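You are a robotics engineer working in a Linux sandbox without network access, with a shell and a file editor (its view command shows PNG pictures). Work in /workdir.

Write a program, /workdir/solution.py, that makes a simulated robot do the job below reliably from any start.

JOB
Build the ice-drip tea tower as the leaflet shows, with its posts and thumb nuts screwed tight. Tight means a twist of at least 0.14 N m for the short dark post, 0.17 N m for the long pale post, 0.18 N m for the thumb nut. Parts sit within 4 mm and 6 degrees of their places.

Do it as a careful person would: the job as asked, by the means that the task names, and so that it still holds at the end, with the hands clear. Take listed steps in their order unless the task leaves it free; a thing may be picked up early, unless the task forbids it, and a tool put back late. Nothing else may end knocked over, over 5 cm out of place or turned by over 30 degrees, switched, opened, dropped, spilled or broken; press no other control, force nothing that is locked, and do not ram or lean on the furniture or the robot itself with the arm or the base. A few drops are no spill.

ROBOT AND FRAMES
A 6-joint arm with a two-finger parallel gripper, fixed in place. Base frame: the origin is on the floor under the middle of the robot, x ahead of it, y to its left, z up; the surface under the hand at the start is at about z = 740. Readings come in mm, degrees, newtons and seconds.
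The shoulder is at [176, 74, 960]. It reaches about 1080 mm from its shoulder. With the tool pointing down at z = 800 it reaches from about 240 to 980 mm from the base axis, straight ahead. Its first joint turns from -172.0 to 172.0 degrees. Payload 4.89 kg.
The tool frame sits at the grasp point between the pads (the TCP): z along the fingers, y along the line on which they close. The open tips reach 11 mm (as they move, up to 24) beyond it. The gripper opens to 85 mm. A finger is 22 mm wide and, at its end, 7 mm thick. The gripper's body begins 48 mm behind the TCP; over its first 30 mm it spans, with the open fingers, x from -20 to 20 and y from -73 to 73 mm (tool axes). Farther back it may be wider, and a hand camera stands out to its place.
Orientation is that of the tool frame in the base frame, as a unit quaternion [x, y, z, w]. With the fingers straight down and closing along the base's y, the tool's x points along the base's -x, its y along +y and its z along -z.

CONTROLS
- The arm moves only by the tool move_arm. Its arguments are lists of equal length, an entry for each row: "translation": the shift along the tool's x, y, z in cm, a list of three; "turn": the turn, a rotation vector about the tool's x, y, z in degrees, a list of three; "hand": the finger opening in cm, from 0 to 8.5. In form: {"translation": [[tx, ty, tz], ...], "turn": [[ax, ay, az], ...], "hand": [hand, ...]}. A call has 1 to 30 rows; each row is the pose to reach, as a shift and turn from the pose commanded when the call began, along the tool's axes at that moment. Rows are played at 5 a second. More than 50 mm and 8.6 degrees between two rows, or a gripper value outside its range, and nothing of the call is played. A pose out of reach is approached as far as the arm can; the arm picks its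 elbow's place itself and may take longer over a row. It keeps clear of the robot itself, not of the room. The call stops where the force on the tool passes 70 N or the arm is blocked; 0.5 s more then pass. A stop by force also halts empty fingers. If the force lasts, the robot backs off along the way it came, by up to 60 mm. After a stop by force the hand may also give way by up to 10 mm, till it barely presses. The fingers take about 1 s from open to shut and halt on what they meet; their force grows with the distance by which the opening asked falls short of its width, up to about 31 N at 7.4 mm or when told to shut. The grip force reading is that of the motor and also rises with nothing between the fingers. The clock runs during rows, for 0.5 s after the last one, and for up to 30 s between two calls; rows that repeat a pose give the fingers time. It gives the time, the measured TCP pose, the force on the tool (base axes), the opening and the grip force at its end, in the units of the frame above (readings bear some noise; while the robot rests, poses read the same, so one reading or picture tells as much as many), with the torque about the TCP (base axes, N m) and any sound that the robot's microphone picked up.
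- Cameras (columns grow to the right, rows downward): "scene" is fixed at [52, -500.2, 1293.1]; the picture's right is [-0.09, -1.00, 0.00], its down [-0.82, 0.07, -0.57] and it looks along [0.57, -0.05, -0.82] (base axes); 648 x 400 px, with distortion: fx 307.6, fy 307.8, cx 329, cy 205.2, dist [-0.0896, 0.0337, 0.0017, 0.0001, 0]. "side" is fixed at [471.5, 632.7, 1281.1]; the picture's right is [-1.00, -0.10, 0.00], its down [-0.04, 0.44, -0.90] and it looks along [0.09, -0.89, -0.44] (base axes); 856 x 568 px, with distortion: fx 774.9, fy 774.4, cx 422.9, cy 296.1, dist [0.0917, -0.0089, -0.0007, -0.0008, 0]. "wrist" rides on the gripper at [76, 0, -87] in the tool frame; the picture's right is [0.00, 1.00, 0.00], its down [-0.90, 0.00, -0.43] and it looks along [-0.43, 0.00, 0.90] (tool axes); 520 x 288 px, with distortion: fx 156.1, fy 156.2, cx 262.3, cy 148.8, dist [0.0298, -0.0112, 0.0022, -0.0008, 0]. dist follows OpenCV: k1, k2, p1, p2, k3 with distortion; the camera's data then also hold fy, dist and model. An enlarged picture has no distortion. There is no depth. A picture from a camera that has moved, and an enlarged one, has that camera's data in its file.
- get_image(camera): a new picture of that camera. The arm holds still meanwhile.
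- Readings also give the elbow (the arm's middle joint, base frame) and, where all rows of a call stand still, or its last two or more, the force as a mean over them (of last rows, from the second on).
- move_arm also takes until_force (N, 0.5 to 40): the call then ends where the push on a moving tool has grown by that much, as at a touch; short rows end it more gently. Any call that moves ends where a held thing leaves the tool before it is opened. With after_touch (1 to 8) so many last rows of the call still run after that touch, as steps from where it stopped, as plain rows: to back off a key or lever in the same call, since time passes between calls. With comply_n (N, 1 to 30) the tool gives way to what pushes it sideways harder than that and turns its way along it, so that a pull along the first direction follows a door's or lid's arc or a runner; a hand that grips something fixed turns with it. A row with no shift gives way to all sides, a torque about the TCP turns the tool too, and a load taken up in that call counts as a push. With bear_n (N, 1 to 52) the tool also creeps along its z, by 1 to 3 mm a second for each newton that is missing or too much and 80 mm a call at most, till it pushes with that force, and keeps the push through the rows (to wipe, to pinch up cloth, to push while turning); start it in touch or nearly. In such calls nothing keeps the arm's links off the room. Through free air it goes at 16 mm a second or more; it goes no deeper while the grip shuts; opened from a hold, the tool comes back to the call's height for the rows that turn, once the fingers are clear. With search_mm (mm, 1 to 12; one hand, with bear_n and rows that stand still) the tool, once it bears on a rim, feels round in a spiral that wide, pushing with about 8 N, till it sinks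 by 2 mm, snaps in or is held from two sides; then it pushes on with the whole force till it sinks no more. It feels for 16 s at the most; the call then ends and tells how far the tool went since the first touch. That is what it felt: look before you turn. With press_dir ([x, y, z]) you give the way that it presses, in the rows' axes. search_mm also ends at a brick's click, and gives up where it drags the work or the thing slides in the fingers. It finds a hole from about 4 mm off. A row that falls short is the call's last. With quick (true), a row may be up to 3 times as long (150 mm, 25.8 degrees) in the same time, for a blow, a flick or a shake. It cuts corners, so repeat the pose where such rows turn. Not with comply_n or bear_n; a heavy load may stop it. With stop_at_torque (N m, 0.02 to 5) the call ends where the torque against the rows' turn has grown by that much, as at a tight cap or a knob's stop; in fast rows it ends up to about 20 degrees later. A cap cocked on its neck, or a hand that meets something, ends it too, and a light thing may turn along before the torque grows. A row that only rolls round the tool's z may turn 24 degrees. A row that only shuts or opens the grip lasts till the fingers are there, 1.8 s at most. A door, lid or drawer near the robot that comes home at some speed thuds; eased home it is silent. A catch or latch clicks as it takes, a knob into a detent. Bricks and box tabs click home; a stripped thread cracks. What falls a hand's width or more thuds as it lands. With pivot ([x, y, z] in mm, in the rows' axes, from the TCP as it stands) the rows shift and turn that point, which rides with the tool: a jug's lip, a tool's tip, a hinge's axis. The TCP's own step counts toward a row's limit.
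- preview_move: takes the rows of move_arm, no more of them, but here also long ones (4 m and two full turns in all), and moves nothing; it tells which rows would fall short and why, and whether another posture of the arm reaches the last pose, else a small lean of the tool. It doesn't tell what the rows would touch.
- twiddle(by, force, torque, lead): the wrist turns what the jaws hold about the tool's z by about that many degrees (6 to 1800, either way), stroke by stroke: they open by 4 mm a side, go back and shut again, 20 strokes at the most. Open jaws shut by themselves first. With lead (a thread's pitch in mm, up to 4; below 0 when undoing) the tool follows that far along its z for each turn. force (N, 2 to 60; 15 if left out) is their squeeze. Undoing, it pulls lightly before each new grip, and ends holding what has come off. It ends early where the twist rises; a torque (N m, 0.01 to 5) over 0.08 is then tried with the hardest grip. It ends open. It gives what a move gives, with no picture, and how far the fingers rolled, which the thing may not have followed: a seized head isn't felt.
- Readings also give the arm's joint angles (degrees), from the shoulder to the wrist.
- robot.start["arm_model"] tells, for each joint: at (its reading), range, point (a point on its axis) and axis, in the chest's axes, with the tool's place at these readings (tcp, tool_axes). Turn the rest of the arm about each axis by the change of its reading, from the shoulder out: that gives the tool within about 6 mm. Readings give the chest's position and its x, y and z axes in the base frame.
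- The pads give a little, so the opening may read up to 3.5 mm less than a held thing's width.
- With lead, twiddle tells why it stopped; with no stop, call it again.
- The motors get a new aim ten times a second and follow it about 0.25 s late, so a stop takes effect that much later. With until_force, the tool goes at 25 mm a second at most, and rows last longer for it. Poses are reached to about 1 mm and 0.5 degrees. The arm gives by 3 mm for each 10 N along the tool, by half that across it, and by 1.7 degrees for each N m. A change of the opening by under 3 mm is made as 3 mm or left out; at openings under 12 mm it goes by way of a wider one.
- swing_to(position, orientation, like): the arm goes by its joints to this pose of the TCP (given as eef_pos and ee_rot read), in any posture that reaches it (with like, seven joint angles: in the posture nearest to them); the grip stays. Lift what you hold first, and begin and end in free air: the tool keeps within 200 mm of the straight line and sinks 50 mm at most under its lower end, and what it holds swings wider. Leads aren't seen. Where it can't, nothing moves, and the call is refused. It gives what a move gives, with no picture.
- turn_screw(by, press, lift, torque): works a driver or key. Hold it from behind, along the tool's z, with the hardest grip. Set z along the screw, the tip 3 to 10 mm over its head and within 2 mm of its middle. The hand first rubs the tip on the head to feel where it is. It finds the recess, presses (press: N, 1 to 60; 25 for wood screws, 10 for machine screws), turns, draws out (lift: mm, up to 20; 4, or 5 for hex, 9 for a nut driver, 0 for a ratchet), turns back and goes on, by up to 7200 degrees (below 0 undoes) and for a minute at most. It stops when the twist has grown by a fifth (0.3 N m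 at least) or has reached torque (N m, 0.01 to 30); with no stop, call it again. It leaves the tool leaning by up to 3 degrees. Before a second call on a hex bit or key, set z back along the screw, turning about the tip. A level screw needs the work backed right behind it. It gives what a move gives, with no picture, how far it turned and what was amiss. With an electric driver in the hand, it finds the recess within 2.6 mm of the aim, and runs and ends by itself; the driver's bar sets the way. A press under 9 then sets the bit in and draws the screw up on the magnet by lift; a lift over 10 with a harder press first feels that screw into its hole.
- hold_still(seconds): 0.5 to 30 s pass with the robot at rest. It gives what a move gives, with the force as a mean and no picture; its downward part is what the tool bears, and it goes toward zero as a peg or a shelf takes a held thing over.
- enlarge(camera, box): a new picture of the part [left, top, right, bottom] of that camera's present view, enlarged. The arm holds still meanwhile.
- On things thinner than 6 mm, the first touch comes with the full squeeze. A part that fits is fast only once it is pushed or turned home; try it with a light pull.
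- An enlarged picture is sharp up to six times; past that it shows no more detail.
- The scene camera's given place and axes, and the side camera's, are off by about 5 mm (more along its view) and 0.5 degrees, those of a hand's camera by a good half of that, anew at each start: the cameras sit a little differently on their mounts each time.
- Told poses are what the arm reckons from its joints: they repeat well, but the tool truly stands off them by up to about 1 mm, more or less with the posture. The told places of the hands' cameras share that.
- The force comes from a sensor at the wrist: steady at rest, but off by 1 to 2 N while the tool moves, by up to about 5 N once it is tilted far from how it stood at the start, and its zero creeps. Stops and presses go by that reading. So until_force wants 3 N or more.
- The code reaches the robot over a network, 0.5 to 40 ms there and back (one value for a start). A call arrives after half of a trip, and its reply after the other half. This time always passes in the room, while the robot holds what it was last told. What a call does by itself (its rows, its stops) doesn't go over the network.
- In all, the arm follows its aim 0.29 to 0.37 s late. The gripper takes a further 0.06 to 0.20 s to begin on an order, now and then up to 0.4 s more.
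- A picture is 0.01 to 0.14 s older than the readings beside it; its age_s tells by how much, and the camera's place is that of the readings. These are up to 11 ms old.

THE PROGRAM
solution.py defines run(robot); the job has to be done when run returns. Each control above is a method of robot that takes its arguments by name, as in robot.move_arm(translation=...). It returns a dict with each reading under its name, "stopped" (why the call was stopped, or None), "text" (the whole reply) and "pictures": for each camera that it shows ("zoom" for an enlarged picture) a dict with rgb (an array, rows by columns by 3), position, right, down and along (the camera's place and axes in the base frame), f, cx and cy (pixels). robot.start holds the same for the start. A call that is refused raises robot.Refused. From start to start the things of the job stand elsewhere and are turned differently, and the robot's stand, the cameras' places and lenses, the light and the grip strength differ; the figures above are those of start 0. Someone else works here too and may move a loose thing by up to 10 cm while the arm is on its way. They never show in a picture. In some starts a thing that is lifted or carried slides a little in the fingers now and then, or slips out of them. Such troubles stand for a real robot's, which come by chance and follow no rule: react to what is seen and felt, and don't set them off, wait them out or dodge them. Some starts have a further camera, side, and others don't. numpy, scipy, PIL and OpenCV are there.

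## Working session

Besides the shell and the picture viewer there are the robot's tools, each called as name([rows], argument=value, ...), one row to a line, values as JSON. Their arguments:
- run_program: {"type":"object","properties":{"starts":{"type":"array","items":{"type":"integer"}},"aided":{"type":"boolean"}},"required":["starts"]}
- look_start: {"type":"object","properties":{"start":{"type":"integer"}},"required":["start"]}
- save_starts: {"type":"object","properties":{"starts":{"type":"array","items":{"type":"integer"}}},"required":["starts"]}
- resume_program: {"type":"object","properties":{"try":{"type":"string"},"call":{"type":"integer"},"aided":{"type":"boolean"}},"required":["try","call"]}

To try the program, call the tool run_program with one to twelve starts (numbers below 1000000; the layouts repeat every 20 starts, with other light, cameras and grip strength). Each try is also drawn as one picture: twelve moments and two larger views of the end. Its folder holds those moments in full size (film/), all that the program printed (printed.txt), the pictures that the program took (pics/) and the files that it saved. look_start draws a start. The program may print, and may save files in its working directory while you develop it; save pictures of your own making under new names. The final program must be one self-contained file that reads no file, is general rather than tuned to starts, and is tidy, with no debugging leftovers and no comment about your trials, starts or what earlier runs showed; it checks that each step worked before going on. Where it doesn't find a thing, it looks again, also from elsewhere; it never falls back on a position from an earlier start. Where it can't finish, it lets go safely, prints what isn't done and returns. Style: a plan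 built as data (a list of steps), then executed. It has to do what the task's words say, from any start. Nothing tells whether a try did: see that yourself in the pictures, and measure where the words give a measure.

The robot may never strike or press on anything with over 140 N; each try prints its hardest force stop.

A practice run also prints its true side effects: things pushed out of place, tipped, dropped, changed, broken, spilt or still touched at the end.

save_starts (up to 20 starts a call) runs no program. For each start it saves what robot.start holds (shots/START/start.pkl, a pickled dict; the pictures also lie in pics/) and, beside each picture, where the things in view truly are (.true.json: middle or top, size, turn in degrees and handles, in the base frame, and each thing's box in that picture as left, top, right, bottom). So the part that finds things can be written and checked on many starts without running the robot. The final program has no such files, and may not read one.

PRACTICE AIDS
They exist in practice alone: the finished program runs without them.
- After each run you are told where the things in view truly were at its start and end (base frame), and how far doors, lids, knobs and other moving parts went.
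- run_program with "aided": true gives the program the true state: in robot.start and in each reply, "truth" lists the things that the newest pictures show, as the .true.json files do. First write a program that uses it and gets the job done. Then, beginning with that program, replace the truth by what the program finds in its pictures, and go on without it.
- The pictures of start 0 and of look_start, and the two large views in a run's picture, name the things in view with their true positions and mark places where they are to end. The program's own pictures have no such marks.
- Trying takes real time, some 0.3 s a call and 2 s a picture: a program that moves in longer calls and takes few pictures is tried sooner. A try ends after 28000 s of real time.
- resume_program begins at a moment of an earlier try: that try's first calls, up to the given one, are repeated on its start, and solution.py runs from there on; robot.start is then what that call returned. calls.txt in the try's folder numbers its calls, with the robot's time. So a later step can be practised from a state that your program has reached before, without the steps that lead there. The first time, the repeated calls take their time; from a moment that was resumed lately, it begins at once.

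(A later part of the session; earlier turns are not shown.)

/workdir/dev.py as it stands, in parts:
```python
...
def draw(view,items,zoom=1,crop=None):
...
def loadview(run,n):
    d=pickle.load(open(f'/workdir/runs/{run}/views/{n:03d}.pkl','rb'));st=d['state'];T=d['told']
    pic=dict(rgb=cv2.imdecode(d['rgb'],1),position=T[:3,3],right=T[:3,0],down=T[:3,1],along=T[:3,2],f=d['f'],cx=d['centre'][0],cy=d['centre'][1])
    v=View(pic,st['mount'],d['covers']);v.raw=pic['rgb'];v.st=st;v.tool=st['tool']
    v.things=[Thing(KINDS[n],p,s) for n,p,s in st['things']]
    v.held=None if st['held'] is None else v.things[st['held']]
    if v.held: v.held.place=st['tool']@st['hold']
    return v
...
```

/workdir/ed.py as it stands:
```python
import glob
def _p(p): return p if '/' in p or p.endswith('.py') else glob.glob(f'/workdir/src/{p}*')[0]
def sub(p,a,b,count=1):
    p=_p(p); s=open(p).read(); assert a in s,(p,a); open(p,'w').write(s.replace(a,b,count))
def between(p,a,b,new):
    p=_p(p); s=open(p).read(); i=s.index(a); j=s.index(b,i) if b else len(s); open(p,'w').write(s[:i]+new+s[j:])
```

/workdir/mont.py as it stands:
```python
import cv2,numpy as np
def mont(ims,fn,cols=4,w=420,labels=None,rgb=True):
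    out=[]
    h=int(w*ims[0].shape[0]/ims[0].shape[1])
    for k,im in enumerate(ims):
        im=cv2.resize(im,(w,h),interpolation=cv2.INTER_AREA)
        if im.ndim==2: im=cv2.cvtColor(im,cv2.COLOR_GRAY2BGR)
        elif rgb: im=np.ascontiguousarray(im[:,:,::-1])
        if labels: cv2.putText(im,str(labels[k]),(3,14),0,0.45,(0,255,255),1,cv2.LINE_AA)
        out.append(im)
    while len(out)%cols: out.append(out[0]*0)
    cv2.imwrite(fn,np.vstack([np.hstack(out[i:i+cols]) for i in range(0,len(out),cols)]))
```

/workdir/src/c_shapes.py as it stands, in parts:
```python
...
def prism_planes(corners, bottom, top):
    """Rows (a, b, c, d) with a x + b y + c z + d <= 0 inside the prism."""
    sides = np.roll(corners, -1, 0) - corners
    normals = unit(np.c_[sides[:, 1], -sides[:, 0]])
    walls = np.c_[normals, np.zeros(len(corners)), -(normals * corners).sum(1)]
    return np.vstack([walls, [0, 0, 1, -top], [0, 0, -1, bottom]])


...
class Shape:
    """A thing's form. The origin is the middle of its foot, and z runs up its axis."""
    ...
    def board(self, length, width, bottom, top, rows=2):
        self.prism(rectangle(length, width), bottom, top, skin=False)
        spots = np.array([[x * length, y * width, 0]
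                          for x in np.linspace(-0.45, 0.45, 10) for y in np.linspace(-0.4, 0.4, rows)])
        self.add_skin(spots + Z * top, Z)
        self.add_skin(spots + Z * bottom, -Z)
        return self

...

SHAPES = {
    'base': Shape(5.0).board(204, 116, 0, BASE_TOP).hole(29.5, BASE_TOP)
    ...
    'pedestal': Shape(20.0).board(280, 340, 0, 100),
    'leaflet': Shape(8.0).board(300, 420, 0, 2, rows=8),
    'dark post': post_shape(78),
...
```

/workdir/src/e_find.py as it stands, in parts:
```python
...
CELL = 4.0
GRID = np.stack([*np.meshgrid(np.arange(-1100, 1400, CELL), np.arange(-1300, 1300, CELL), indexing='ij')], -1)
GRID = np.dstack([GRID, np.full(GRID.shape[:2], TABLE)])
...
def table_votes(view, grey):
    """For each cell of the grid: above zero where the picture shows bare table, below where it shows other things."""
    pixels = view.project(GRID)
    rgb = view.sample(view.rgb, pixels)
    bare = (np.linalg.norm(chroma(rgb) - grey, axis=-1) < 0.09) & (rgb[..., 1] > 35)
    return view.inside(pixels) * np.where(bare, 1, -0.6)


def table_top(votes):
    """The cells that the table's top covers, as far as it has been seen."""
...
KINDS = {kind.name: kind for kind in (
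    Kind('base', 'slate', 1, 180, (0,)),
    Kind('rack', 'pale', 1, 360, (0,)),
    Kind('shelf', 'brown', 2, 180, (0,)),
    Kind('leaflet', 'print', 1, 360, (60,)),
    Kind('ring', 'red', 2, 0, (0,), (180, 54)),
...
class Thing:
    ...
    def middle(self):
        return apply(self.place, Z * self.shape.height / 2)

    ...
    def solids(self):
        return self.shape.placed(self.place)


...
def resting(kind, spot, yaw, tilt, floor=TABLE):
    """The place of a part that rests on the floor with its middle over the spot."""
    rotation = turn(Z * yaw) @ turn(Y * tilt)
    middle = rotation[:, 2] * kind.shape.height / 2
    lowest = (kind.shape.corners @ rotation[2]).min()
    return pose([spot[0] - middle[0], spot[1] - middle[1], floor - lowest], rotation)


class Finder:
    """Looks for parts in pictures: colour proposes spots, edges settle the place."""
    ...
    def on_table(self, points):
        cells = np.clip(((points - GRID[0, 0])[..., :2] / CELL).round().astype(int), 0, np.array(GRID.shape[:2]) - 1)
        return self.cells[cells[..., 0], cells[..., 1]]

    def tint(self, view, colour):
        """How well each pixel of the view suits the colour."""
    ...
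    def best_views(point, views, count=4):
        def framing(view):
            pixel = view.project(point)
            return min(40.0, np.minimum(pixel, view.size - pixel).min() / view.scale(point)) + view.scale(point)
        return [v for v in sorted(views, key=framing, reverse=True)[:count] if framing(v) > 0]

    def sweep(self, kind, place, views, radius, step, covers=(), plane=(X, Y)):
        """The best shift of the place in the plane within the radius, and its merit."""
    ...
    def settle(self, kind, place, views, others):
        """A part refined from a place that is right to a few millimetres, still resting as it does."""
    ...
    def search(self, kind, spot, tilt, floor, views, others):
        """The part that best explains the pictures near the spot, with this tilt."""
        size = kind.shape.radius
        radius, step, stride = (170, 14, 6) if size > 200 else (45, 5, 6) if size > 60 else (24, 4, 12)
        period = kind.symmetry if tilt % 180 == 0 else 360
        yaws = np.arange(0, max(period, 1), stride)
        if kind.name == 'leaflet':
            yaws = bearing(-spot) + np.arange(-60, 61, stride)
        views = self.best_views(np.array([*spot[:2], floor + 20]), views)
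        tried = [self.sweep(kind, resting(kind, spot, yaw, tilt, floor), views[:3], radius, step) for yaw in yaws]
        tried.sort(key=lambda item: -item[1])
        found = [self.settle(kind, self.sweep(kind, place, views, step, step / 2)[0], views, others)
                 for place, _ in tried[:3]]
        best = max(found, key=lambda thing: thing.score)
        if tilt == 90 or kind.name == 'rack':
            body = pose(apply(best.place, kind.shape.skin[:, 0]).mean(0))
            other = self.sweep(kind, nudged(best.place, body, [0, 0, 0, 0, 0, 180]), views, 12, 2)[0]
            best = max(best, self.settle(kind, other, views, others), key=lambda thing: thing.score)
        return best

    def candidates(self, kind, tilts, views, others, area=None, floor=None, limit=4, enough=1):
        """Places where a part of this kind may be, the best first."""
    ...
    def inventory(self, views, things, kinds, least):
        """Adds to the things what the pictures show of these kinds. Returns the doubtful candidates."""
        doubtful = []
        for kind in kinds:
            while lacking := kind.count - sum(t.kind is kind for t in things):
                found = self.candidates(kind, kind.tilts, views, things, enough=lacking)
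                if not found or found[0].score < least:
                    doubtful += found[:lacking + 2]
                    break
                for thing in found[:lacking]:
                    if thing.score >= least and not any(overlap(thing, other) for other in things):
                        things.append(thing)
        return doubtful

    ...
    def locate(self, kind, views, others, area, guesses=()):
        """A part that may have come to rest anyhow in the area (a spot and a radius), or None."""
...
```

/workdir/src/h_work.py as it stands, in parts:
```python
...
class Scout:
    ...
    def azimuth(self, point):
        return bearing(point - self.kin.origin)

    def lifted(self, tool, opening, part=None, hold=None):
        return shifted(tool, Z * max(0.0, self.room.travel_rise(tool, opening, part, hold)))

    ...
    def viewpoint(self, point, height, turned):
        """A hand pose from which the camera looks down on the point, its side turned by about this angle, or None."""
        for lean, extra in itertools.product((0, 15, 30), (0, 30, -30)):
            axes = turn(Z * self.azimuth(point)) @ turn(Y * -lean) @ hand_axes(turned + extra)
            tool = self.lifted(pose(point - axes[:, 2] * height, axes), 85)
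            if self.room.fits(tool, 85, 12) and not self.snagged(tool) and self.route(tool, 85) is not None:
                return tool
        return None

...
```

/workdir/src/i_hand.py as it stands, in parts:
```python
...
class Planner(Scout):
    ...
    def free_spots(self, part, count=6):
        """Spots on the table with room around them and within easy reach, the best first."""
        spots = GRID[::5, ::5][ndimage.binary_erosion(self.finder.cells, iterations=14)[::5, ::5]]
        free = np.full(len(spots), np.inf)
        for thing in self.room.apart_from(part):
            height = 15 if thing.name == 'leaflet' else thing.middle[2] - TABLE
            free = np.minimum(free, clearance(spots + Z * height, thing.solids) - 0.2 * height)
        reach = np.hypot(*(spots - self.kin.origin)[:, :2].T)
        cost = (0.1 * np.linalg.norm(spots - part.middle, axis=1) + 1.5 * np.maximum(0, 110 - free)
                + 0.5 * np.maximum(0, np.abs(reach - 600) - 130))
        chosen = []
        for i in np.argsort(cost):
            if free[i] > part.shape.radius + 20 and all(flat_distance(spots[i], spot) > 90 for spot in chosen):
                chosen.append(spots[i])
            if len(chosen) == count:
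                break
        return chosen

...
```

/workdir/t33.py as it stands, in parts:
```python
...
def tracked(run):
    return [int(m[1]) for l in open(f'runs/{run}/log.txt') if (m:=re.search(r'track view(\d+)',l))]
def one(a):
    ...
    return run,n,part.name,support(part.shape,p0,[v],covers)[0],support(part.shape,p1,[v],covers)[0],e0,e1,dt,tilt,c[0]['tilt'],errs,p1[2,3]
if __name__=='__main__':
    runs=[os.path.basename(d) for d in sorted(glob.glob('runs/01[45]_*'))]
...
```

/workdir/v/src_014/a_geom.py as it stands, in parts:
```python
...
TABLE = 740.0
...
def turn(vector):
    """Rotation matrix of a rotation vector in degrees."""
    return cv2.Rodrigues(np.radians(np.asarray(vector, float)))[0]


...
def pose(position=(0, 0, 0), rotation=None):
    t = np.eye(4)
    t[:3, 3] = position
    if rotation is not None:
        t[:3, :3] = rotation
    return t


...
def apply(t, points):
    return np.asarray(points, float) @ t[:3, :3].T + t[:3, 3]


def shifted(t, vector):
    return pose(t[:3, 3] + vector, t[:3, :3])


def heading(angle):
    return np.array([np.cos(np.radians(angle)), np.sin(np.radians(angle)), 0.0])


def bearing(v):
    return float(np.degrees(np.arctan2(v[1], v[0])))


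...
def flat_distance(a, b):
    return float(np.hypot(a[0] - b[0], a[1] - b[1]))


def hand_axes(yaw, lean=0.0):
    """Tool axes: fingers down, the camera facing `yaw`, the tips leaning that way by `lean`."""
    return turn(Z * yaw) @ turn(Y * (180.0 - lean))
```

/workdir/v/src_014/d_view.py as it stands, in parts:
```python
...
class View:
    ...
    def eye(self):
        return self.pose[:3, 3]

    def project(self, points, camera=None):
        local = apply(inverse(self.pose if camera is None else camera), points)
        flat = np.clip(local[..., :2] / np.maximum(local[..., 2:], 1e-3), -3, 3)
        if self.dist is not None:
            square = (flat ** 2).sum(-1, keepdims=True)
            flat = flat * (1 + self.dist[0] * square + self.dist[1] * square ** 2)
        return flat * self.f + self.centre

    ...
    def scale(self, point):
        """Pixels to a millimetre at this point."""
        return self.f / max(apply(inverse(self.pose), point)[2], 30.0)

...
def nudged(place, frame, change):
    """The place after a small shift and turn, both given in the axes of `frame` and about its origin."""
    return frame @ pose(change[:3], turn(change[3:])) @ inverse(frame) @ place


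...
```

```bash
cd /workdir; cp -r src v/src_019; cat > /tmp/e1.py <<'E'
from ed import *
sub('e_find', """        views = self.best_views(np.array([*spot[:2], floor + 20]), views)
        tried = [self.sweep(kind, resting(kind, spot, yaw, tilt, floor), views[:3], radius, step) for yaw in yaws]
        tried.sort(key=lambda item: -item[1])
""", """        views = self.best_views(np.array([*spot[:2], floor + 20]), views)
        coloured = kind.shape.skin[:, 0].mean(0)
        places = [resting(kind, spot, yaw, tilt, floor) for yaw in yaws]
        places = [shifted(place, (spot - apply(place, coloured)) * [1, 1, 0]) for place in places]
        tried = sorted((self.sweep(kind, place, views[:3], radius, step) for place in places), key=lambda fit: -fit[1])
""")
sub('e_find', """            body = pose(apply(best.place, kind.shape.skin[:, 0]).mean(0))
            other = self.sweep(kind, nudged(best.place, body, [0, 0, 0, 0, 0, 180]), views, 12, 2)[0]
""", """            reversed_ = nudged(best.place, pose(apply(best.place, coloured)), [0, 0, 0, 0, 0, 180])
            other = self.sweep(kind, reversed_, views, 12, 2)[0]
""")
sub('e_find', """                    doubtful += found[:lacking + 2]
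""", """                    found += self.candidates(kind, kind.rare_tilts, views, things, limit=3)
                    doubtful += sorted(found, key=lambda thing: -thing.score)[:lacking + 2]
""")
sub('c_shapes', """SHAPES = {""", """def leaflet_shape():
    \"\"\"The leaflet, with the wedge that it leans on.\"\"\"
    shape = Shape(8.0).board(300, 420, 0, 2, rows=8)
    wedge = prism_planes(np.array([[150, -2], [-150, -2], [75, -130]]), -200, 200)
    shape.solids.append(wedge[:, [0, 2, 1, 3]])
    return shape


SHAPES = {""")
sub('c_shapes', "'leaflet': Shape(8.0).board(300, 420, 0, 2, rows=8),", "'leaflet': leaflet_shape(),")
between('h_work', "        for lean, extra in itertools.product((0, 15, 30), (0, 30, -30)):", "            tool = self.lifted(pose(point - axes", """        facing = self.azimuth(point)
        for side, lean, extra in itertools.product((0, -90, 180), (0, 15, 30), (0, 30, -30)):
            axes = turn(lean * heading(facing + side - 90)) @ hand_axes(facing + turned + extra)
""")
between('i_hand', "        spots = GRID[::5, ::5][ndimage", "        free = np.full", """        inset = CELL * ndimage.distance_transform_edt(self.finder.cells)[::5, ::5]
        spots, inset = GRID[::5, ::5][inset > 56], inset[inset > 56]
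""")
between('i_hand', "        reach = np.hypot(*(spots", "        chosen = []", """        x, y, _ = (spots - self.kin.origin).T
        cost = (0.1 * np.linalg.norm(spots - part.middle, axis=1) + 1.5 * np.maximum(0, 110 - free)
                + 0.5 * np.maximum(0, np.abs(np.hypot(x, y) - 600) - 130) + 0.4 * np.maximum(0, 150 - inset)
                + 3 * np.maximum(0, self.kin.limits[0, 0] + 30 - np.degrees(np.arctan2(y, x))))
""")
E
python3 /tmp/e1.py 2>&1 || (cd /workdir; PYTHONPATH=/workdir python3 /tmp/e1.py)
cat > t40.py <<'E'
# offline: redo every recorded locate
from dev import *
import re
from multiprocessing import Pool
def jobs(run):
    out=[];spot=None
    for l in open(f'runs/{run}/log.txt'):
        if m:=re.search(r'> look_for .*?> \[(.*?)\] .* (\d+)$',l): spot=np.array(m[1].split(),float);rad=int(m[2])
        if (m:=re.search(r'locate ([a-z ]+) \((view.*?)\) (.*)',l)) and spot is not None: out.append((run,m[1],[int(x) for x in re.findall(r'\d+',m[2])],spot,rad,m[3]))
    return out
def one(a):
    run,name,ns,spot,rad,old=a;vs=[loadview(run,n) for n in ns];v=vs[-1]
    sc=[];n=1
    while np.allclose((w:=loadview(run,n)).mount,np.eye(4)) and not w.st['things']: sc.append(w);n+=1
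    F=Finder(v.st['grey'],table_top(sum(table_votes(w,v.st['grey']) for w in sc)));t0=time.process_time()
    r=F.locate(KINDS[name],vs,v.things,(spot,rad))
    tr=[t for t in v.st['truth'] or () if t['name'].endswith(name) and flat_distance(t['centre'],spot)<rad+30]
    return f"{run} {name} {ns} NEW {None if r is None else (r.middle.round(0),round(r.tilt),round(r.score,2))} TRUE {[(np.round(t['centre']),t['tilt']) for t in tr]} OLD {old[:60]} {time.process_time()-t0:.1f}s".replace('array','')
if __name__=='__main__':
    J=[j for r in sys.argv[1:] for j in jobs(os.path.basename(r))]
    with Pool(2) as P:
        for t in P.imap(one,J): print(t,flush=True)
E
python3 t40.py runs/019_* runs/015_* runs/014_*
```

```text
019_start43 ice funnel [21, 22] NEW (([ 409., -390.,  786.]), 0, 0.51) TRUE [(([ 409., -389.,  786.]), 0)] OLD <ice funnel [ 408.7 -389.5  786. ] tilt0 s0.51> TRUE d[0.3 0 3.3s
019_start43 basket [26, 27] NEW (([700., 180., 762.]), 78, 0.52) TRUE [(([700., 181., 762.]), 78)] OLD <basket [700.7 180.1 761.4] tilt79 s0.53> TRUE d[-0.7  0.9   3.1s
019_start43 needle [34, 35] NEW (([  74., -711.,  746.]), 85, 0.53) TRUE [(([  74., -710.,  747.]), 85)] OLD None  2.9s
019_start43 needle [52, 53] NEW (([ 740., -511.,  760.]), 67, 0.47) TRUE [] OLD <needle [ 751.2 -523.4  767.4] tilt67 s0.51>  3.2s
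019_start43 plate [92, 93] NEW None TRUE [] OLD None  0.1s
019_start43 plate [110, 111] NEW None TRUE [] OLD None  0.1s
019_start43 ice funnel [115, 116] NEW (([ 297., -399.,  768.]), 90, 0.5) TRUE [(([ 299., -399.,  768.]), 90)] OLD <ice funnel [ 297.1 -398.7  766.4] tilt89 s0.52> TRUE d[ 1.9 3.1s
019_start43 ice funnel [120, 121] NEW None TRUE [(([ 279., -423.,  792.]), 179)] OLD <ice funnel [ 277.3 -420.2  786. ] tilt180 s0.42> TRUE d[ 1. 2.4s
019_start43 ice funnel [126, 127] NEW (([ 284., -421.,  768.]), 90, 0.51) TRUE [(([ 285., -422.,  768.]), 90)] OLD <ice funnel [ 284.2 -420.8  768. ] tilt91 s0.51> TRUE d[ 0.8 2.5s
019_start45 plate [21, 22] NEW None TRUE [] OLD None  0.1s
019_start45 needle [41, 42] NEW (([ 203., -694.,  747.]), 84, 0.66) TRUE [(([ 203., -696.,  747.]), 85)] OLD <needle [ 202.7 -694.4  747. ] tilt84 s0.66> TRUE d[ 0.3 -1. 3.9s
019_start45 basket [59, 60] NEW None TRUE [(([ 124., -500.,  762.]), 79)] OLD None  2.1s
019_start45 basket [75, 76] NEW None TRUE [(([ 124., -500.,  762.]), 79)] OLD None  1.5s
019_start45 basket [77, 78] NEW None TRUE [] OLD None  1.7s
019_start45 basket [79, 80] NEW None TRUE [] OLD None  1.6s
019_start45 basket [94, 95] NEW None TRUE [(([ 124., -500.,  762.]), 79)] OLD None  1.6s
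019_start45 basket [96, 97] NEW None TRUE [] OLD None  1.7s
019_start45 basket [98, 99] NEW None TRUE [] OLD None  1.5s
019_start45 ice funnel [103, 104] NEW (([ 297., -541.,  767.]), 89, 0.57) TRUE [(([ 298., -542.,  768.]), 90)] OLD <ice funnel [ 297.3 -541.1  768. ] tilt90 s0.55> TRUE d[ 0.7 2.3s
019_start45 ice funnel [108, 109] NEW None TRUE [(([ 300., -541.,  786.]), 180)] OLD None  2.3s
019_start45 ice funnel [123, 124] NEW (([ 301., -541.,  786.]), 180, 0.41) TRUE [(([ 300., -541.,  786.]), 180)] OLD <ice funnel [ 299.5 -539.7  786. ] tilt180 s0.46> TRUE d[ 0. 2.4s
019_start45 ice funnel [129, 130] NEW (([ 299., -539.,  768.]), 90, 0.53) TRUE [(([ 299., -540.,  767.]), 90)] OLD <ice funnel [ 298.7 -538.5  766.6] tilt89 s0.55> TRUE d[ 0.3 2.4s
019_start45 lid [139, 140] NEW (([ 145., -471.,  748.]), 0, 0.83) TRUE [(([ 145., -471.,  748.]), 0)] OLD <lid [ 145.4 -470.6  748.5] tilt0 s0.83> TRUE d[-0.4 -0.4 -0 0.4s
019_start45 lid [144, 145] NEW (([ 129., -525.,  748.]), 180, 0.82) TRUE [(([ 129., -525.,  748.]), 180)] OLD <lid [ 129.1 -525.1  748.5] tilt180 s0.81> TRUE d[-0.1  0.1  0.5s
019_start45 lid [150, 151] NEW (([ 125., -543.,  748.]), 0, 0.84) TRUE [(([ 125., -543.,  748.]), 0)] OLD <lid [ 125.1 -543.   748.5] tilt0 s0.84> TRUE d[-0.1  0.  -0 0.4s
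019_start60 ice funnel [19, 20] NEW (([ 593., -724.,  786.]), 0, 0.61) TRUE [(([ 593., -725.,  786.]), 0)] OLD <ice funnel [ 592.8 -724.5  786. ] tilt0 s0.61> TRUE d[ 0.2  0.6s
019_start60 ring [24, 25] NEW (([  -0., -622.,  749.]), 0, 0.89) TRUE [(([  -1., -622.,  749.]), 0)] OLD <ring [  -0.4 -622.1  749. ] tilt0 s0.89> TRUE d[-0.6  0.1   0.4s
019_start60 nut [54, 55] NEW (([ 520., -132.,  748.]), 0, 0.82) TRUE [(([ 520., -132.,  748.]), 0)] OLD <nut [ 519.8 -131.6  748.5] tilt0 s0.81> TRUE d[ 0.2 -0.4 -0 0.4s
019_start60 beaker [67, 68] NEW (([ 259., -418.,  768.]), 90, 0.48) TRUE [(([ 260., -420.,  767.]), 90)] OLD <beaker [ 259.8 -419.6  769.3] tilt90 s0.46> TRUE d[ 0.2 -0. 2.2s
019_start60 beaker [72, 73] NEW (([ 261., -417.,  773.]), 0, 0.53) TRUE [(([ 261., -418.,  773.]), 180)] OLD <beaker [ 261.  -417.3  773. ] tilt0 s0.53> TRUE d[ 0.  -0.7 2.2s
019_start62 ice funnel [20, 21] NEW (([ 355., -824.,  786.]), 0, 0.46) TRUE [(([ 354., -825.,  786.]), 0)] OLD <ice funnel [ 355.2 -823.9  786. ] tilt0 s0.46> TRUE d[-1.2  2.8s
015_start39 ice funnel [22, 23] NEW (([  45., -533.,  786.]), 0, 0.48) TRUE [(([  45., -533.,  786.]), 0)] OLD <ice funnel [  45. -533.  786.] tilt0 s0.48> TRUE d[-0. -0.  1.9s
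015_start43 ice funnel [21, 22] NEW (([ 408., -390.,  786.]), 0, 0.5) TRUE [(([ 409., -389.,  786.]), 0)] OLD <ice funnel [ 408.3 -389.7  786. ] tilt0 s0.50> TRUE d[0.7 0 3.6s
015_start43 dark post [41, 42] NEW (([ 406., -311.,  752.]), 90, 0.69) TRUE [(([ 509., -318.,  813.]), 0), (([ 407., -311.,  752.]), 90)] OLD <dark post [ 405.8 -311.   752.5] tilt90 s0.68> TRUE d[ 1.2  0.8s
015_start43 dark post [49, 50] NEW (([  21., -479.,  752.]), 90, 0.68) TRUE [(([  22., -480.,  752.]), 90)] OLD <dark post [  20.6 -479.3  752.5] tilt90 s0.68> TRUE d[ 1.4  0.7s
015_start43 dark post [53, 54] NEW (([  21., -479.,  752.]), 90, 0.67) TRUE [(([  22., -480.,  752.]), 90)] OLD <dark post [  20.6 -479.4  752.5] tilt90 s0.67> TRUE d[ 1.4  0.7s
015_start43 dark post [57, 58] NEW (([  21., -479.,  752.]), 90, 0.68) TRUE [(([  22., -480.,  752.]), 90)] OLD <dark post [  20.6 -479.3  752.5] tilt90 s0.68> TRUE d[ 1.4  0.7s
015_start43 dark post [61, 62] NEW (([  21., -479.,  752.]), 90, 0.67) TRUE [(([  22., -480.,  752.]), 90)] OLD <dark post [  20.6 -479.4  752.5] tilt90 s0.67> TRUE d[ 1.4  0.7s
015_start43 dark post [65, 66] NEW (([  21., -479.,  752.]), 90, 0.68) TRUE [(([  22., -480.,  752.]), 90)] OLD <dark post [  20.6 -479.3  752.5] tilt90 s0.68> TRUE d[ 1.4  0.7s
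015_start43 dark post [69, 70] NEW (([  21., -479.,  752.]), 90, 0.66) TRUE [(([  22., -480.,  752.]), 90)] OLD <dark post [  20.7 -479.3  752.5] tilt90 s0.66> TRUE d[ 1.3  0.7s
015_start46 ice funnel [17, 18] NEW (([ 418., -898.,  786.]), 0, 0.58) TRUE [(([ 419., -899.,  786.]), 0)] OLD <ice funnel [ 418.5 -898.4  786. ] tilt0 s0.58> TRUE d[ 0.5  2.6s
015_start46 dark post [24, 25] NEW (([668., -58., 752.]), 90, 0.74) TRUE [(([668., -57., 752.]), 90)] OLD <dark post [668.3 -57.8 752.5] tilt90 s0.74> TRUE d[-0.3  0. 0.7s
015_start46 beaker [55, 56] NEW (([ 153., -795.,  773.]), 0, 0.56) TRUE [(([ 154., -796.,  773.]), 0)] OLD <beaker [ 153.2 -795.   773. ] tilt0 s0.56> TRUE d[ 0.8 -1.  1.7s
015_start46 beaker [62, 63] NEW None TRUE [(([ 176., -706.,  768.]), 90)] OLD <beaker [ 175.4 -704.7  768. ] tilt90 s0.41> TRUE d[ 0.6 -1. 1.9s
015_start46 pale post [87, 88] NEW (([ 687., -152.,  796.]), 0, 0.65) TRUE [(([ 550., -218.,  797.]), 0)] OLD <pale post [ 686.7 -151.9  796.5] tilt0 s0.65>  0.5s
015_start46 plate [131, 132] NEW (([ 423., -569.,  748.]), 0, 0.78) TRUE [(([ 423., -569.,  748.]), 0)] OLD <plate [ 422.6 -568.6  748. ] tilt0 s0.78> TRUE d[ 0.4 -0.4  0.5s
015_start46 nut [160, 161] NEW (([ 514., -383.,  748.]), 0, 0.76) TRUE [(([ 557., -407.,  964.]), 0)] OLD <nut [ 514.5 -383.1  748.5] tilt0 s0.77>  0.5s
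015_start46 nut [171, 172] NEW (([ 494., -315.,  748.]), 180, 0.88) TRUE [(([ 557., -407.,  964.]), 0)] OLD <nut [ 493.7 -315.1  748.5] tilt180 s0.88>  0.5s
015_start46 nut [175, 176] NEW (([ 494., -315.,  748.]), 180, 0.87) TRUE [(([ 557., -407.,  964.]), 0)] OLD <nut [ 493.9 -315.   748.5] tilt180 s0.87>  0.5s
015_start46 nut [179, 180] NEW (([ 494., -315.,  748.]), 180, 0.89) TRUE [(([ 557., -407.,  964.]), 0)] OLD <nut [ 493.8 -314.8  748.5] tilt180 s0.89>  0.5s
015_start50 ice funnel [18, 19] NEW (([ 647., -525.,  786.]), 0, 0.47) TRUE [(([ 647., -525.,  786.]), 0)] OLD <ice funnel [ 646.8 -525.   786. ] tilt0 s0.47> TRUE d[ 0.2  2.9s
015_start50 dark post [22, 23] NEW (([ 842., -317.,  752.]), 90, 0.69) TRUE [(([ 843., -316.,  752.]), 90)] OLD <dark post [ 842.2 -317.3  752.5] tilt90 s0.69> TRUE d[ 0.8  0.7s
015_start50 pale post [75, 76] NEW (([627., -46., 752.]), 90, 0.71) TRUE [(([627., -45., 752.]), 90)] OLD <pale post [626.6 -45.5 752.5] tilt90 s0.71> TRUE d[ 0.4  0. 1.0s
015_start50 basket [110, 111] NEW (([ 374., -615.,  758.]), 180, 0.63) TRUE [(([ 374., -615.,  758.]), 180)] OLD <basket [ 374.8 -614.4  759.6] tilt172 s0.64> TRUE d[-0.8 -0 1.5s
015_start50 basket [114, 115] NEW (([ 374., -615.,  758.]), 180, 0.77) TRUE [(([ 374., -615.,  758.]), 180)] OLD <basket [ 374.4 -614.2  759.6] tilt172 s0.64> TRUE d[-0.4 -0 1.5s
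015_start50 basket [118, 119] NEW (([ 374., -615.,  758.]), 180, 0.78) TRUE [(([ 374., -615.,  758.]), 180)] OLD <basket [ 374.8 -615.   760.2] tilt174 s0.70> TRUE d[-0.8 -0 1.5s
015_start50 basket [122, 123] NEW (([ 373., -615.,  758.]), 180, 0.8) TRUE [(([ 374., -615.,  758.]), 180)] OLD <basket [ 374.8 -614.9  760.2] tilt174 s0.73> TRUE d[-0.8 -0 1.4s
015_start51 shelf [64, 65] NEW (([ 850., -196.,  758.]), 4, 0.81) TRUE [(([ 783., -148.,  757.]), 0), (([ 850., -195.,  757.]), 0)] OLD <shelf [ 850.  -196.1  757.9] tilt4 s0.81> TRUE d[-0.   1.1  0.7s
015_start51 pale post [78, 79] NEW (([716.,  77., 796.]), 0, 0.63) TRUE [(([643., -69., 797.]), 0)] OLD <pale post [715.9  76.7 796.5] tilt0 s0.63>  0.5s
015_start51 pale post [93, 94] NEW (([ 653., -211.,  796.]), 0, 0.67) TRUE [(([ 653., -211.,  797.]), 0)] OLD <pale post [ 653.1 -211.3  796.5] tilt0 s0.67> TRUE d[-0.1   0.6s
015_start51 leaf funnel [115, 116] NEW (([ 413., -448.,  776.]), 0, 0.81) TRUE [(([ 414., -447.,  776.]), 0)] OLD <leaf funnel [ 413.4 -447.6  776. ] tilt0 s0.81> TRUE d[0.6  0.5s
015_start51 ring [166, 167] NEW (([ 590., -270.,  749.]), 0, 0.86) TRUE [(([ 590., -269.,  749.]), 0), (([ 661., -368.,  852.]), 0)] OLD <ring [ 589.6 -269.8  749. ] tilt0 s0.86> TRUE d[0.4 0.8 0.  0.5s
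015_start58 ring [82, 83] NEW (([ 300., -579.,  749.]), 180, 0.86) TRUE [(([ 227., -488.,  749.]), 0), (([ 300., -578.,  749.]), 180)] OLD <ring [ 299.9 -578.9  749. ] tilt180 s0.86> TRUE d[0.1 0.9 0 0.6s
015_start58 shelf [117, 118] NEW (([ 632., -210.,  757.]), 0, 0.81) TRUE [(([ 631., -210.,  757.]), 0)] OLD <shelf [ 631.6 -210.2  757. ] tilt0 s0.81> TRUE d[-0.6  0.2  1.3s
015_start58 nut [131, 132] NEW (([ 576., -152.,  748.]), 180, 0.87) TRUE [] OLD <nut [ 575.8 -151.5  748.5] tilt180 s0.87>  0.4s
015_start58 nut [143, 144] NEW (([ 576., -152.,  748.]), 180, 0.86) TRUE [] OLD <nut [ 576.  -151.5  748.5] tilt180 s0.86>  0.4s
015_start58 nut [147, 148] NEW (([ 576., -152.,  748.]), 180, 0.87) TRUE [] OLD <nut [ 575.6 -151.6  748.5] tilt180 s0.87>  0.4s
015_start58 nut [151, 152] NEW (([ 576., -151.,  748.]), 180, 0.87) TRUE [] OLD <nut [ 575.7 -151.5  748.5] tilt180 s0.87>  0.4s
015_start58 nut [155, 156] NEW (([ 576., -152.,  748.]), 180, 0.86) TRUE [] OLD <nut [ 575.8 -151.5  748.5] tilt180 s0.86>  0.4s
014_start42 ice funnel [20, 21] NEW (([ 354., -824.,  786.]), 0, 0.42) TRUE [(([ 354., -825.,  786.]), 0)] OLD <ice funnel [ 354.2 -824.2  814. ] tilt179 s0.43>  2.7s
014_start42 dark post [24, 25] NEW (([ 790., -412.,  752.]), 90, 0.67) TRUE [(([ 598., -542.,  752.]), 90), (([ 790., -412.,  752.]), 90)] OLD <dark post [ 790.1 -412.   752.5] tilt90 s0.67> TRUE d[-0.1  0.6s
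014_start42 ice funnel [141, 142] NEW (([ 354., -824.,  786.]), 0, 0.49) TRUE [(([ 354., -825.,  786.]), 0)] OLD <ice funnel [ 354.1 -824.6  786. ] tilt0 s0.49> TRUE d[-0.1  2.5s
014_start44 dark post [23, 24] NEW (([ 420., -165.,  752.]), 90, 0.79) TRUE [(([ 300., -250.,  752.]), 90), (([ 421., -165.,  752.]), 90)] OLD <dark post [ 419.9 -164.8  752.5] tilt90 s0.78> TRUE d[ 1.1  0.7s
014_start47 dark post [20, 21] NEW (([803., -83., 752.]), 90, 0.76) TRUE [(([803., -82., 752.]), 90)] OLD <dark post [802.7 -83.1 752.5] tilt90 s0.76> TRUE d[ 0.3  1. 0.7s
014_start49 ring [133, 134] NEW (([ 321., -413.,  749.]), 0, 0.9) TRUE [(([ 320., -412.,  749.]), 0)] OLD <ring [ 320.8 -412.6  749. ] tilt0 s0.90> TRUE d[-0.8  0.6   0.4s
014_start54 dark post [25, 26] NEW (([847.,  -0., 752.]), 90, 0.8) TRUE [(([846.,   0., 752.]), 90)] OLD <dark post [847.4  -0.  752.5] tilt90 s0.80> TRUE d[-1.4  0. 0.6s
014_start54 dark post [32, 33] NEW (([847.,   0., 752.]), 90, 0.78) TRUE [(([846.,   0., 752.]), 90)] OLD <dark post [847.4   0.2 752.5] tilt90 s0.78> TRUE d[-1.4 -0. 0.6s
014_start54 dark post [39, 40] NEW (([847.,   0., 752.]), 90, 0.8) TRUE [(([846.,   0., 752.]), 90)] OLD <dark post [847.5   0.2 752.5] tilt90 s0.80> TRUE d[-1.5 -0. 0.6s
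014_start54 dark post [46, 47] NEW (([847.,   0., 752.]), 90, 0.79) TRUE [(([846.,   0., 752.]), 90)] OLD <dark post [847.4   0.1 752.5] tilt90 s0.79> TRUE d[-1.4 -0. 0.6s
014_start55 ice funnel [18, 19] NEW (([ 626., -723.,  786.]), 0, 0.54) TRUE [(([ 626., -722.,  786.]), 0)] OLD <ice funnel [ 626.3 -722.6  786. ] tilt0 s0.55> TRUE d[-0.3  2.5s
```

```bash
cd /workdir; cat > t41.py <<'E'
from dev import *
ims=[]
for a in sys.argv[1:]:
    run,name,ns,xy=a.split(':');xy=np.array([*map(float,xy.split(',')),765])
    for n in ns.split(','):
        v=loadview(run,int(n));z=3
        im=cv2.resize((255*np.clip(v.raw/255*1.4,0,1)**0.85).astype(np.uint8),None,fx=z,fy=z,interpolation=cv2.INTER_CUBIC)
        c=(v.project(xy)+0.5)*z;r=75*v.scale(xy)*z
        ims.append(cv2.resize(cv2.getRectSubPix(im,(int(2*r),int(2*r)),tuple(map(float,c))),(400,400)))
        F=Finder(v.st['grey'],np.ones(GRID.shape[:2],bool));t=F.tint(v,KINDS[name].colour)
        t=cv2.resize((np.dstack([t]*3)*255).astype(np.uint8),None,fx=z,fy=z)
        ims.append(cv2.resize(cv2.getRectSubPix(t,(int(2*r),int(2*r)),tuple(map(float,c))),(400,400)))
mont(ims,'v/a.png',cols=4,w=400)
E
python3 t41.py "019_start45:basket:59,60:124,-500" "015_start46:beaker:62,63:176,-706" "019_start43:ice funnel:120,121:279,-423" "019_start45:ice funnel:108,109:300,-541"
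```

```text
(no output)
```

View /workdir/v/a.png

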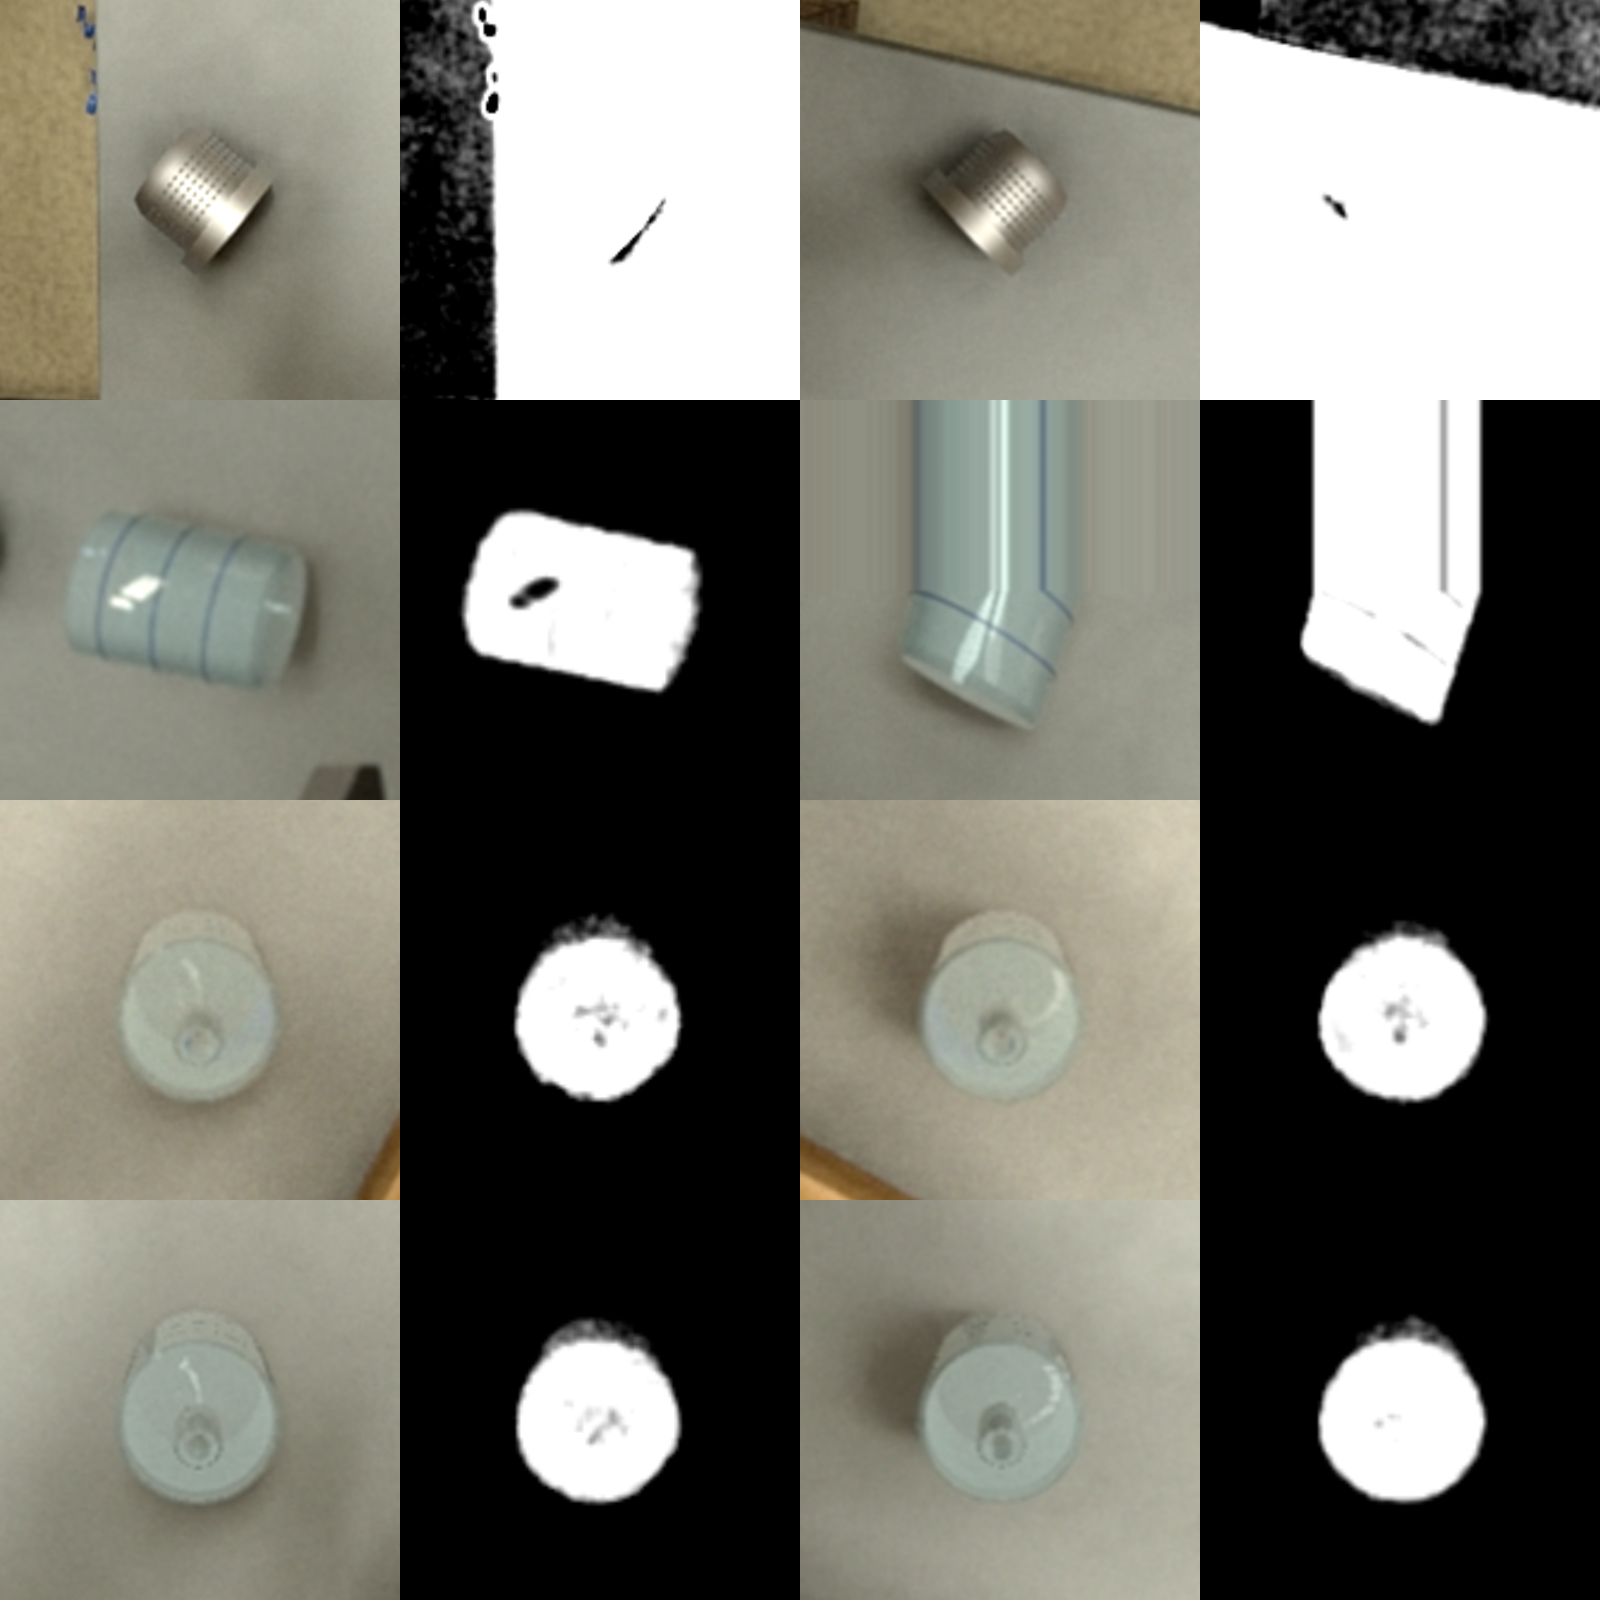

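```bash
cd /workdir; cat > t42.py <<'E'
from dev import *
def finder(run,v):
    sc=[];n=1
    while np.allclose((w:=loadview(run,n)).mount,np.eye(4)) and not w.st['things']: sc.append(w);n+=1
    return Finder(v.st['grey'],table_top(sum(table_votes(w,v.st['grey']) for w in sc)))
if __name__=='__main__':
    run='019_start45';vs=[loadview(run,n) for n in (59,60)];v=vs[-1];F=finder(run,v);k=KINDS['basket']
    print(F.on_table(np.array([124,-500,740.])),[ (t.name,t.middle.round()) for t in v.things if flat_distance(t.middle,[124,-500])<120])
    for h in (20,35): print(F.spots(k,h,vs,v.things,(np.array([124,-500,760]),170))[:6])
    for t in F.candidates(k,(0,78,180),vs,v.things,(np.array([124,-500,760]),170)): print(t.middle,t.tilt,t.score)
    t=F.search(k,np.array([124,-500,760.]),78,TABLE,vs,v.things);print(t.middle,t.tilt,t.score)
E
python3 t42.py; grep -n "basket" runs/019_start45/log.txt | cut -c1-200 | head -20
```

```text
True []
[[ 120. -508.  760.]
 [ 212. -436.  760.]
 [ 248. -532.  760.]
 [ 288. -488.  760.]
 [ 180. -388.  760.]
 [ 172. -652.  760.]]
[[ 120. -504.  775.]
 [ 208. -440.  775.]
 [ 240. -528.  775.]
 [ 280. -480.  775.]
 [ 164. -648.  775.]]
[ 124.46 -498.05  758.  ] 180.0 0.27949367241778433
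[ 124.48 -503.37  762.47] 78.0 0.26932091762333304
[ 117.85 -504.36  758.  ] 0.0 0.24519767398032627
[ 281.54 -489.    762.47] 78.0 0.09799799240104884
[ 248.74 -558.25  762.47] 78.0 0.09763425728510149
[ 219.26 -520.51  758.  ] 180.0 0.029880438821179685
[ 281.72 -490.88  758.  ] 180.0 0.008904016913790443
[ 124.48 -503.37  762.47] 78.0 0.26932091762333304
22:[  47.8 c37 p17]      <basket [ 374.2 -429.6  758. ] tilt0 s0.80>
61:[ 181.2 c133 p55] > take <grasp basket yaw291 lean24 skew24 open69 along0>
62:[ 186.3 c135 p56]    confirm view56 True <basket [ 374.5 -429.5  758. ] tilt0 s0.78> moved [0.3 0.1 0. ] 0.0 TRUE d[-0.5 -0.5  0. ] tilt0
63:[ 187.7 c137 p57]    confirm view57 True <basket [ 374.3 -429.2  758. ] tilt0 s0.69> moved [-0.2  0.3  0. ] 0.0 TRUE d[-0.3 -0.8  0. ] tilt0
65:[ 189.4 c139 p58]    confirm view58 True <basket [ 374.7 -429.8  758. ] tilt0 s0.82> moved [ 0.4 -0.7  0. ] 0.0 TRUE d[-0.7 -0.2  0. ] tilt0
70:[ 199.7 c145 p58] !! INJECT upset basket
71:[ 199.7 c145 p58] > find_again <basket [ 119.8 -499.8  766.4] tilt90 s0.82>
73:[ 207.8 c150 p60]     locate basket (view59,view60) None 
78:[ 247.3 c184 p76]     locate basket (view75,view76) None 
81:[ 256.4 c188 p78]     locate basket (view77,view78) None 
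84:[ 265.0 c192 p80]     locate basket (view79,view80) None 
87:[ 265.0 c192 p80] > choose basket
91:[ 319.6 c224 p95]     locate basket (view94,view95) None 
94:[ 328.0 c228 p97]     locate basket (view96,view97) None 
97:[ 336.7 c232 p99]     locate basket (view98,view99) None 
99:[ 336.7 c232 p99]  !! TROUBLE no basket is to be seen
```

```bash
cd /workdir; cat > t43.py <<'E'
from t42 import *
run='019_start45';vs=[loadview(run,n) for n in (59,60)];v=vs[-1];F=finder(run,v);k=KINDS['basket']
print([t for t in v.st['truth'] if 'basket' in t['name']])
out=[]
for yaw in range(0,360,12):
    p,m=F.sweep(k,resting(k,(120,-504),yaw,78),vs,24,4)
    t=F.settle(k,F.sweep(k,p,vs,4,2)[0],vs,v.things);t2=F.settle(k,resting(k,(124,-500),yaw,78),vs,v.things)
    print(yaw,round(m,3),Thing(k,p).middle[:2].round(),round(t.score,2),round(bearing(t.place[:3,2])),round(t2.score,2),round(bearing(t2.place[:3,2])));out.append(t2)
b=max(out,key=lambda t:t.score)
mont([draw(w,[(k.shape,b.place)],4,(b.middle,50)) for w in vs],'v/a.png',cols=2,w=600)
E
python3 t43.py
```

```text
[{'name': 'leaf basket', 'centre': [124.0, -500.0, 762.0], 'size': [49.0, 49.0, 36.0], 'yaw': -163.0, 'tilt': 79, 'foot_top_z': [725.0, 798.0]}]
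0 0.67 [ 124. -500.] 0.2 0 0.2 0
12 0.711 [ 124. -500.] 0.25 16 0.23 11
24 0.727 [ 112. -504.] 0.22 24 0.23 24
36 0.727 [ 116. -508.] 0.21 34 0.22 35
48 0.656 [ 124. -508.] 0.17 45 0.15 46
60 0.578 [ 124. -508.] 0.13 59 0.13 60
72 0.499 [ 112. -524.] 0.15 73 0.1 75
84 0.478 [ 136. -484.] 0.09 85 0.13 87
96 0.495 [ 128. -528.] 0.16 97 0.17 97
108 0.489 [  96. -504.] 0.12 108 0.15 108
120 0.544 [  96. -504.] 0.16 121 0.11 119
132 0.622 [  96. -500.] 0.22 134 0.16 137
144 0.613 [ 112. -512.] 0.15 146 0.14 145
156 0.675 [ 124. -508.] 0.24 160 0.19 157
168 0.767 [ 124. -500.] 0.22 166 0.22 166
180 0.751 [ 124. -500.] 0.26 176 0.26 179
192 0.689 [ 116. -500.] 0.2 -166 0.26 -171
204 0.587 [ 116. -504.] 0.16 -156 0.18 -156
216 0.522 [ 132. -496.] 0.15 -146 0.14 -148
228 0.493 [ 112. -512.] 0.12 -129 0.07 -132
240 0.448 [ 128. -524.] 0.08 -119 0.08 -120
252 0.505 [ 132. -516.] 0.12 -108 0.14 -104
264 0.559 [ 136. -512.] 0.18 -93 0.23 -95
276 0.607 [ 116. -512.] 0.25 -83 0.43 -81
288 0.693 [ 116. -512.] 0.21 -72 0.43 -80
300 0.621 [ 120. -516.] 0.18 -61 0.16 -57
312 0.585 [ 120. -516.] 0.14 -45 0.1 -47
324 0.539 [ 120. -520.] 0.11 -36 0.11 -36
336 0.54 [ 120. -500.] 0.12 -25 0.11 -25
348 0.601 [ 120. -500.] 0.18 -9 0.14 -16
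```

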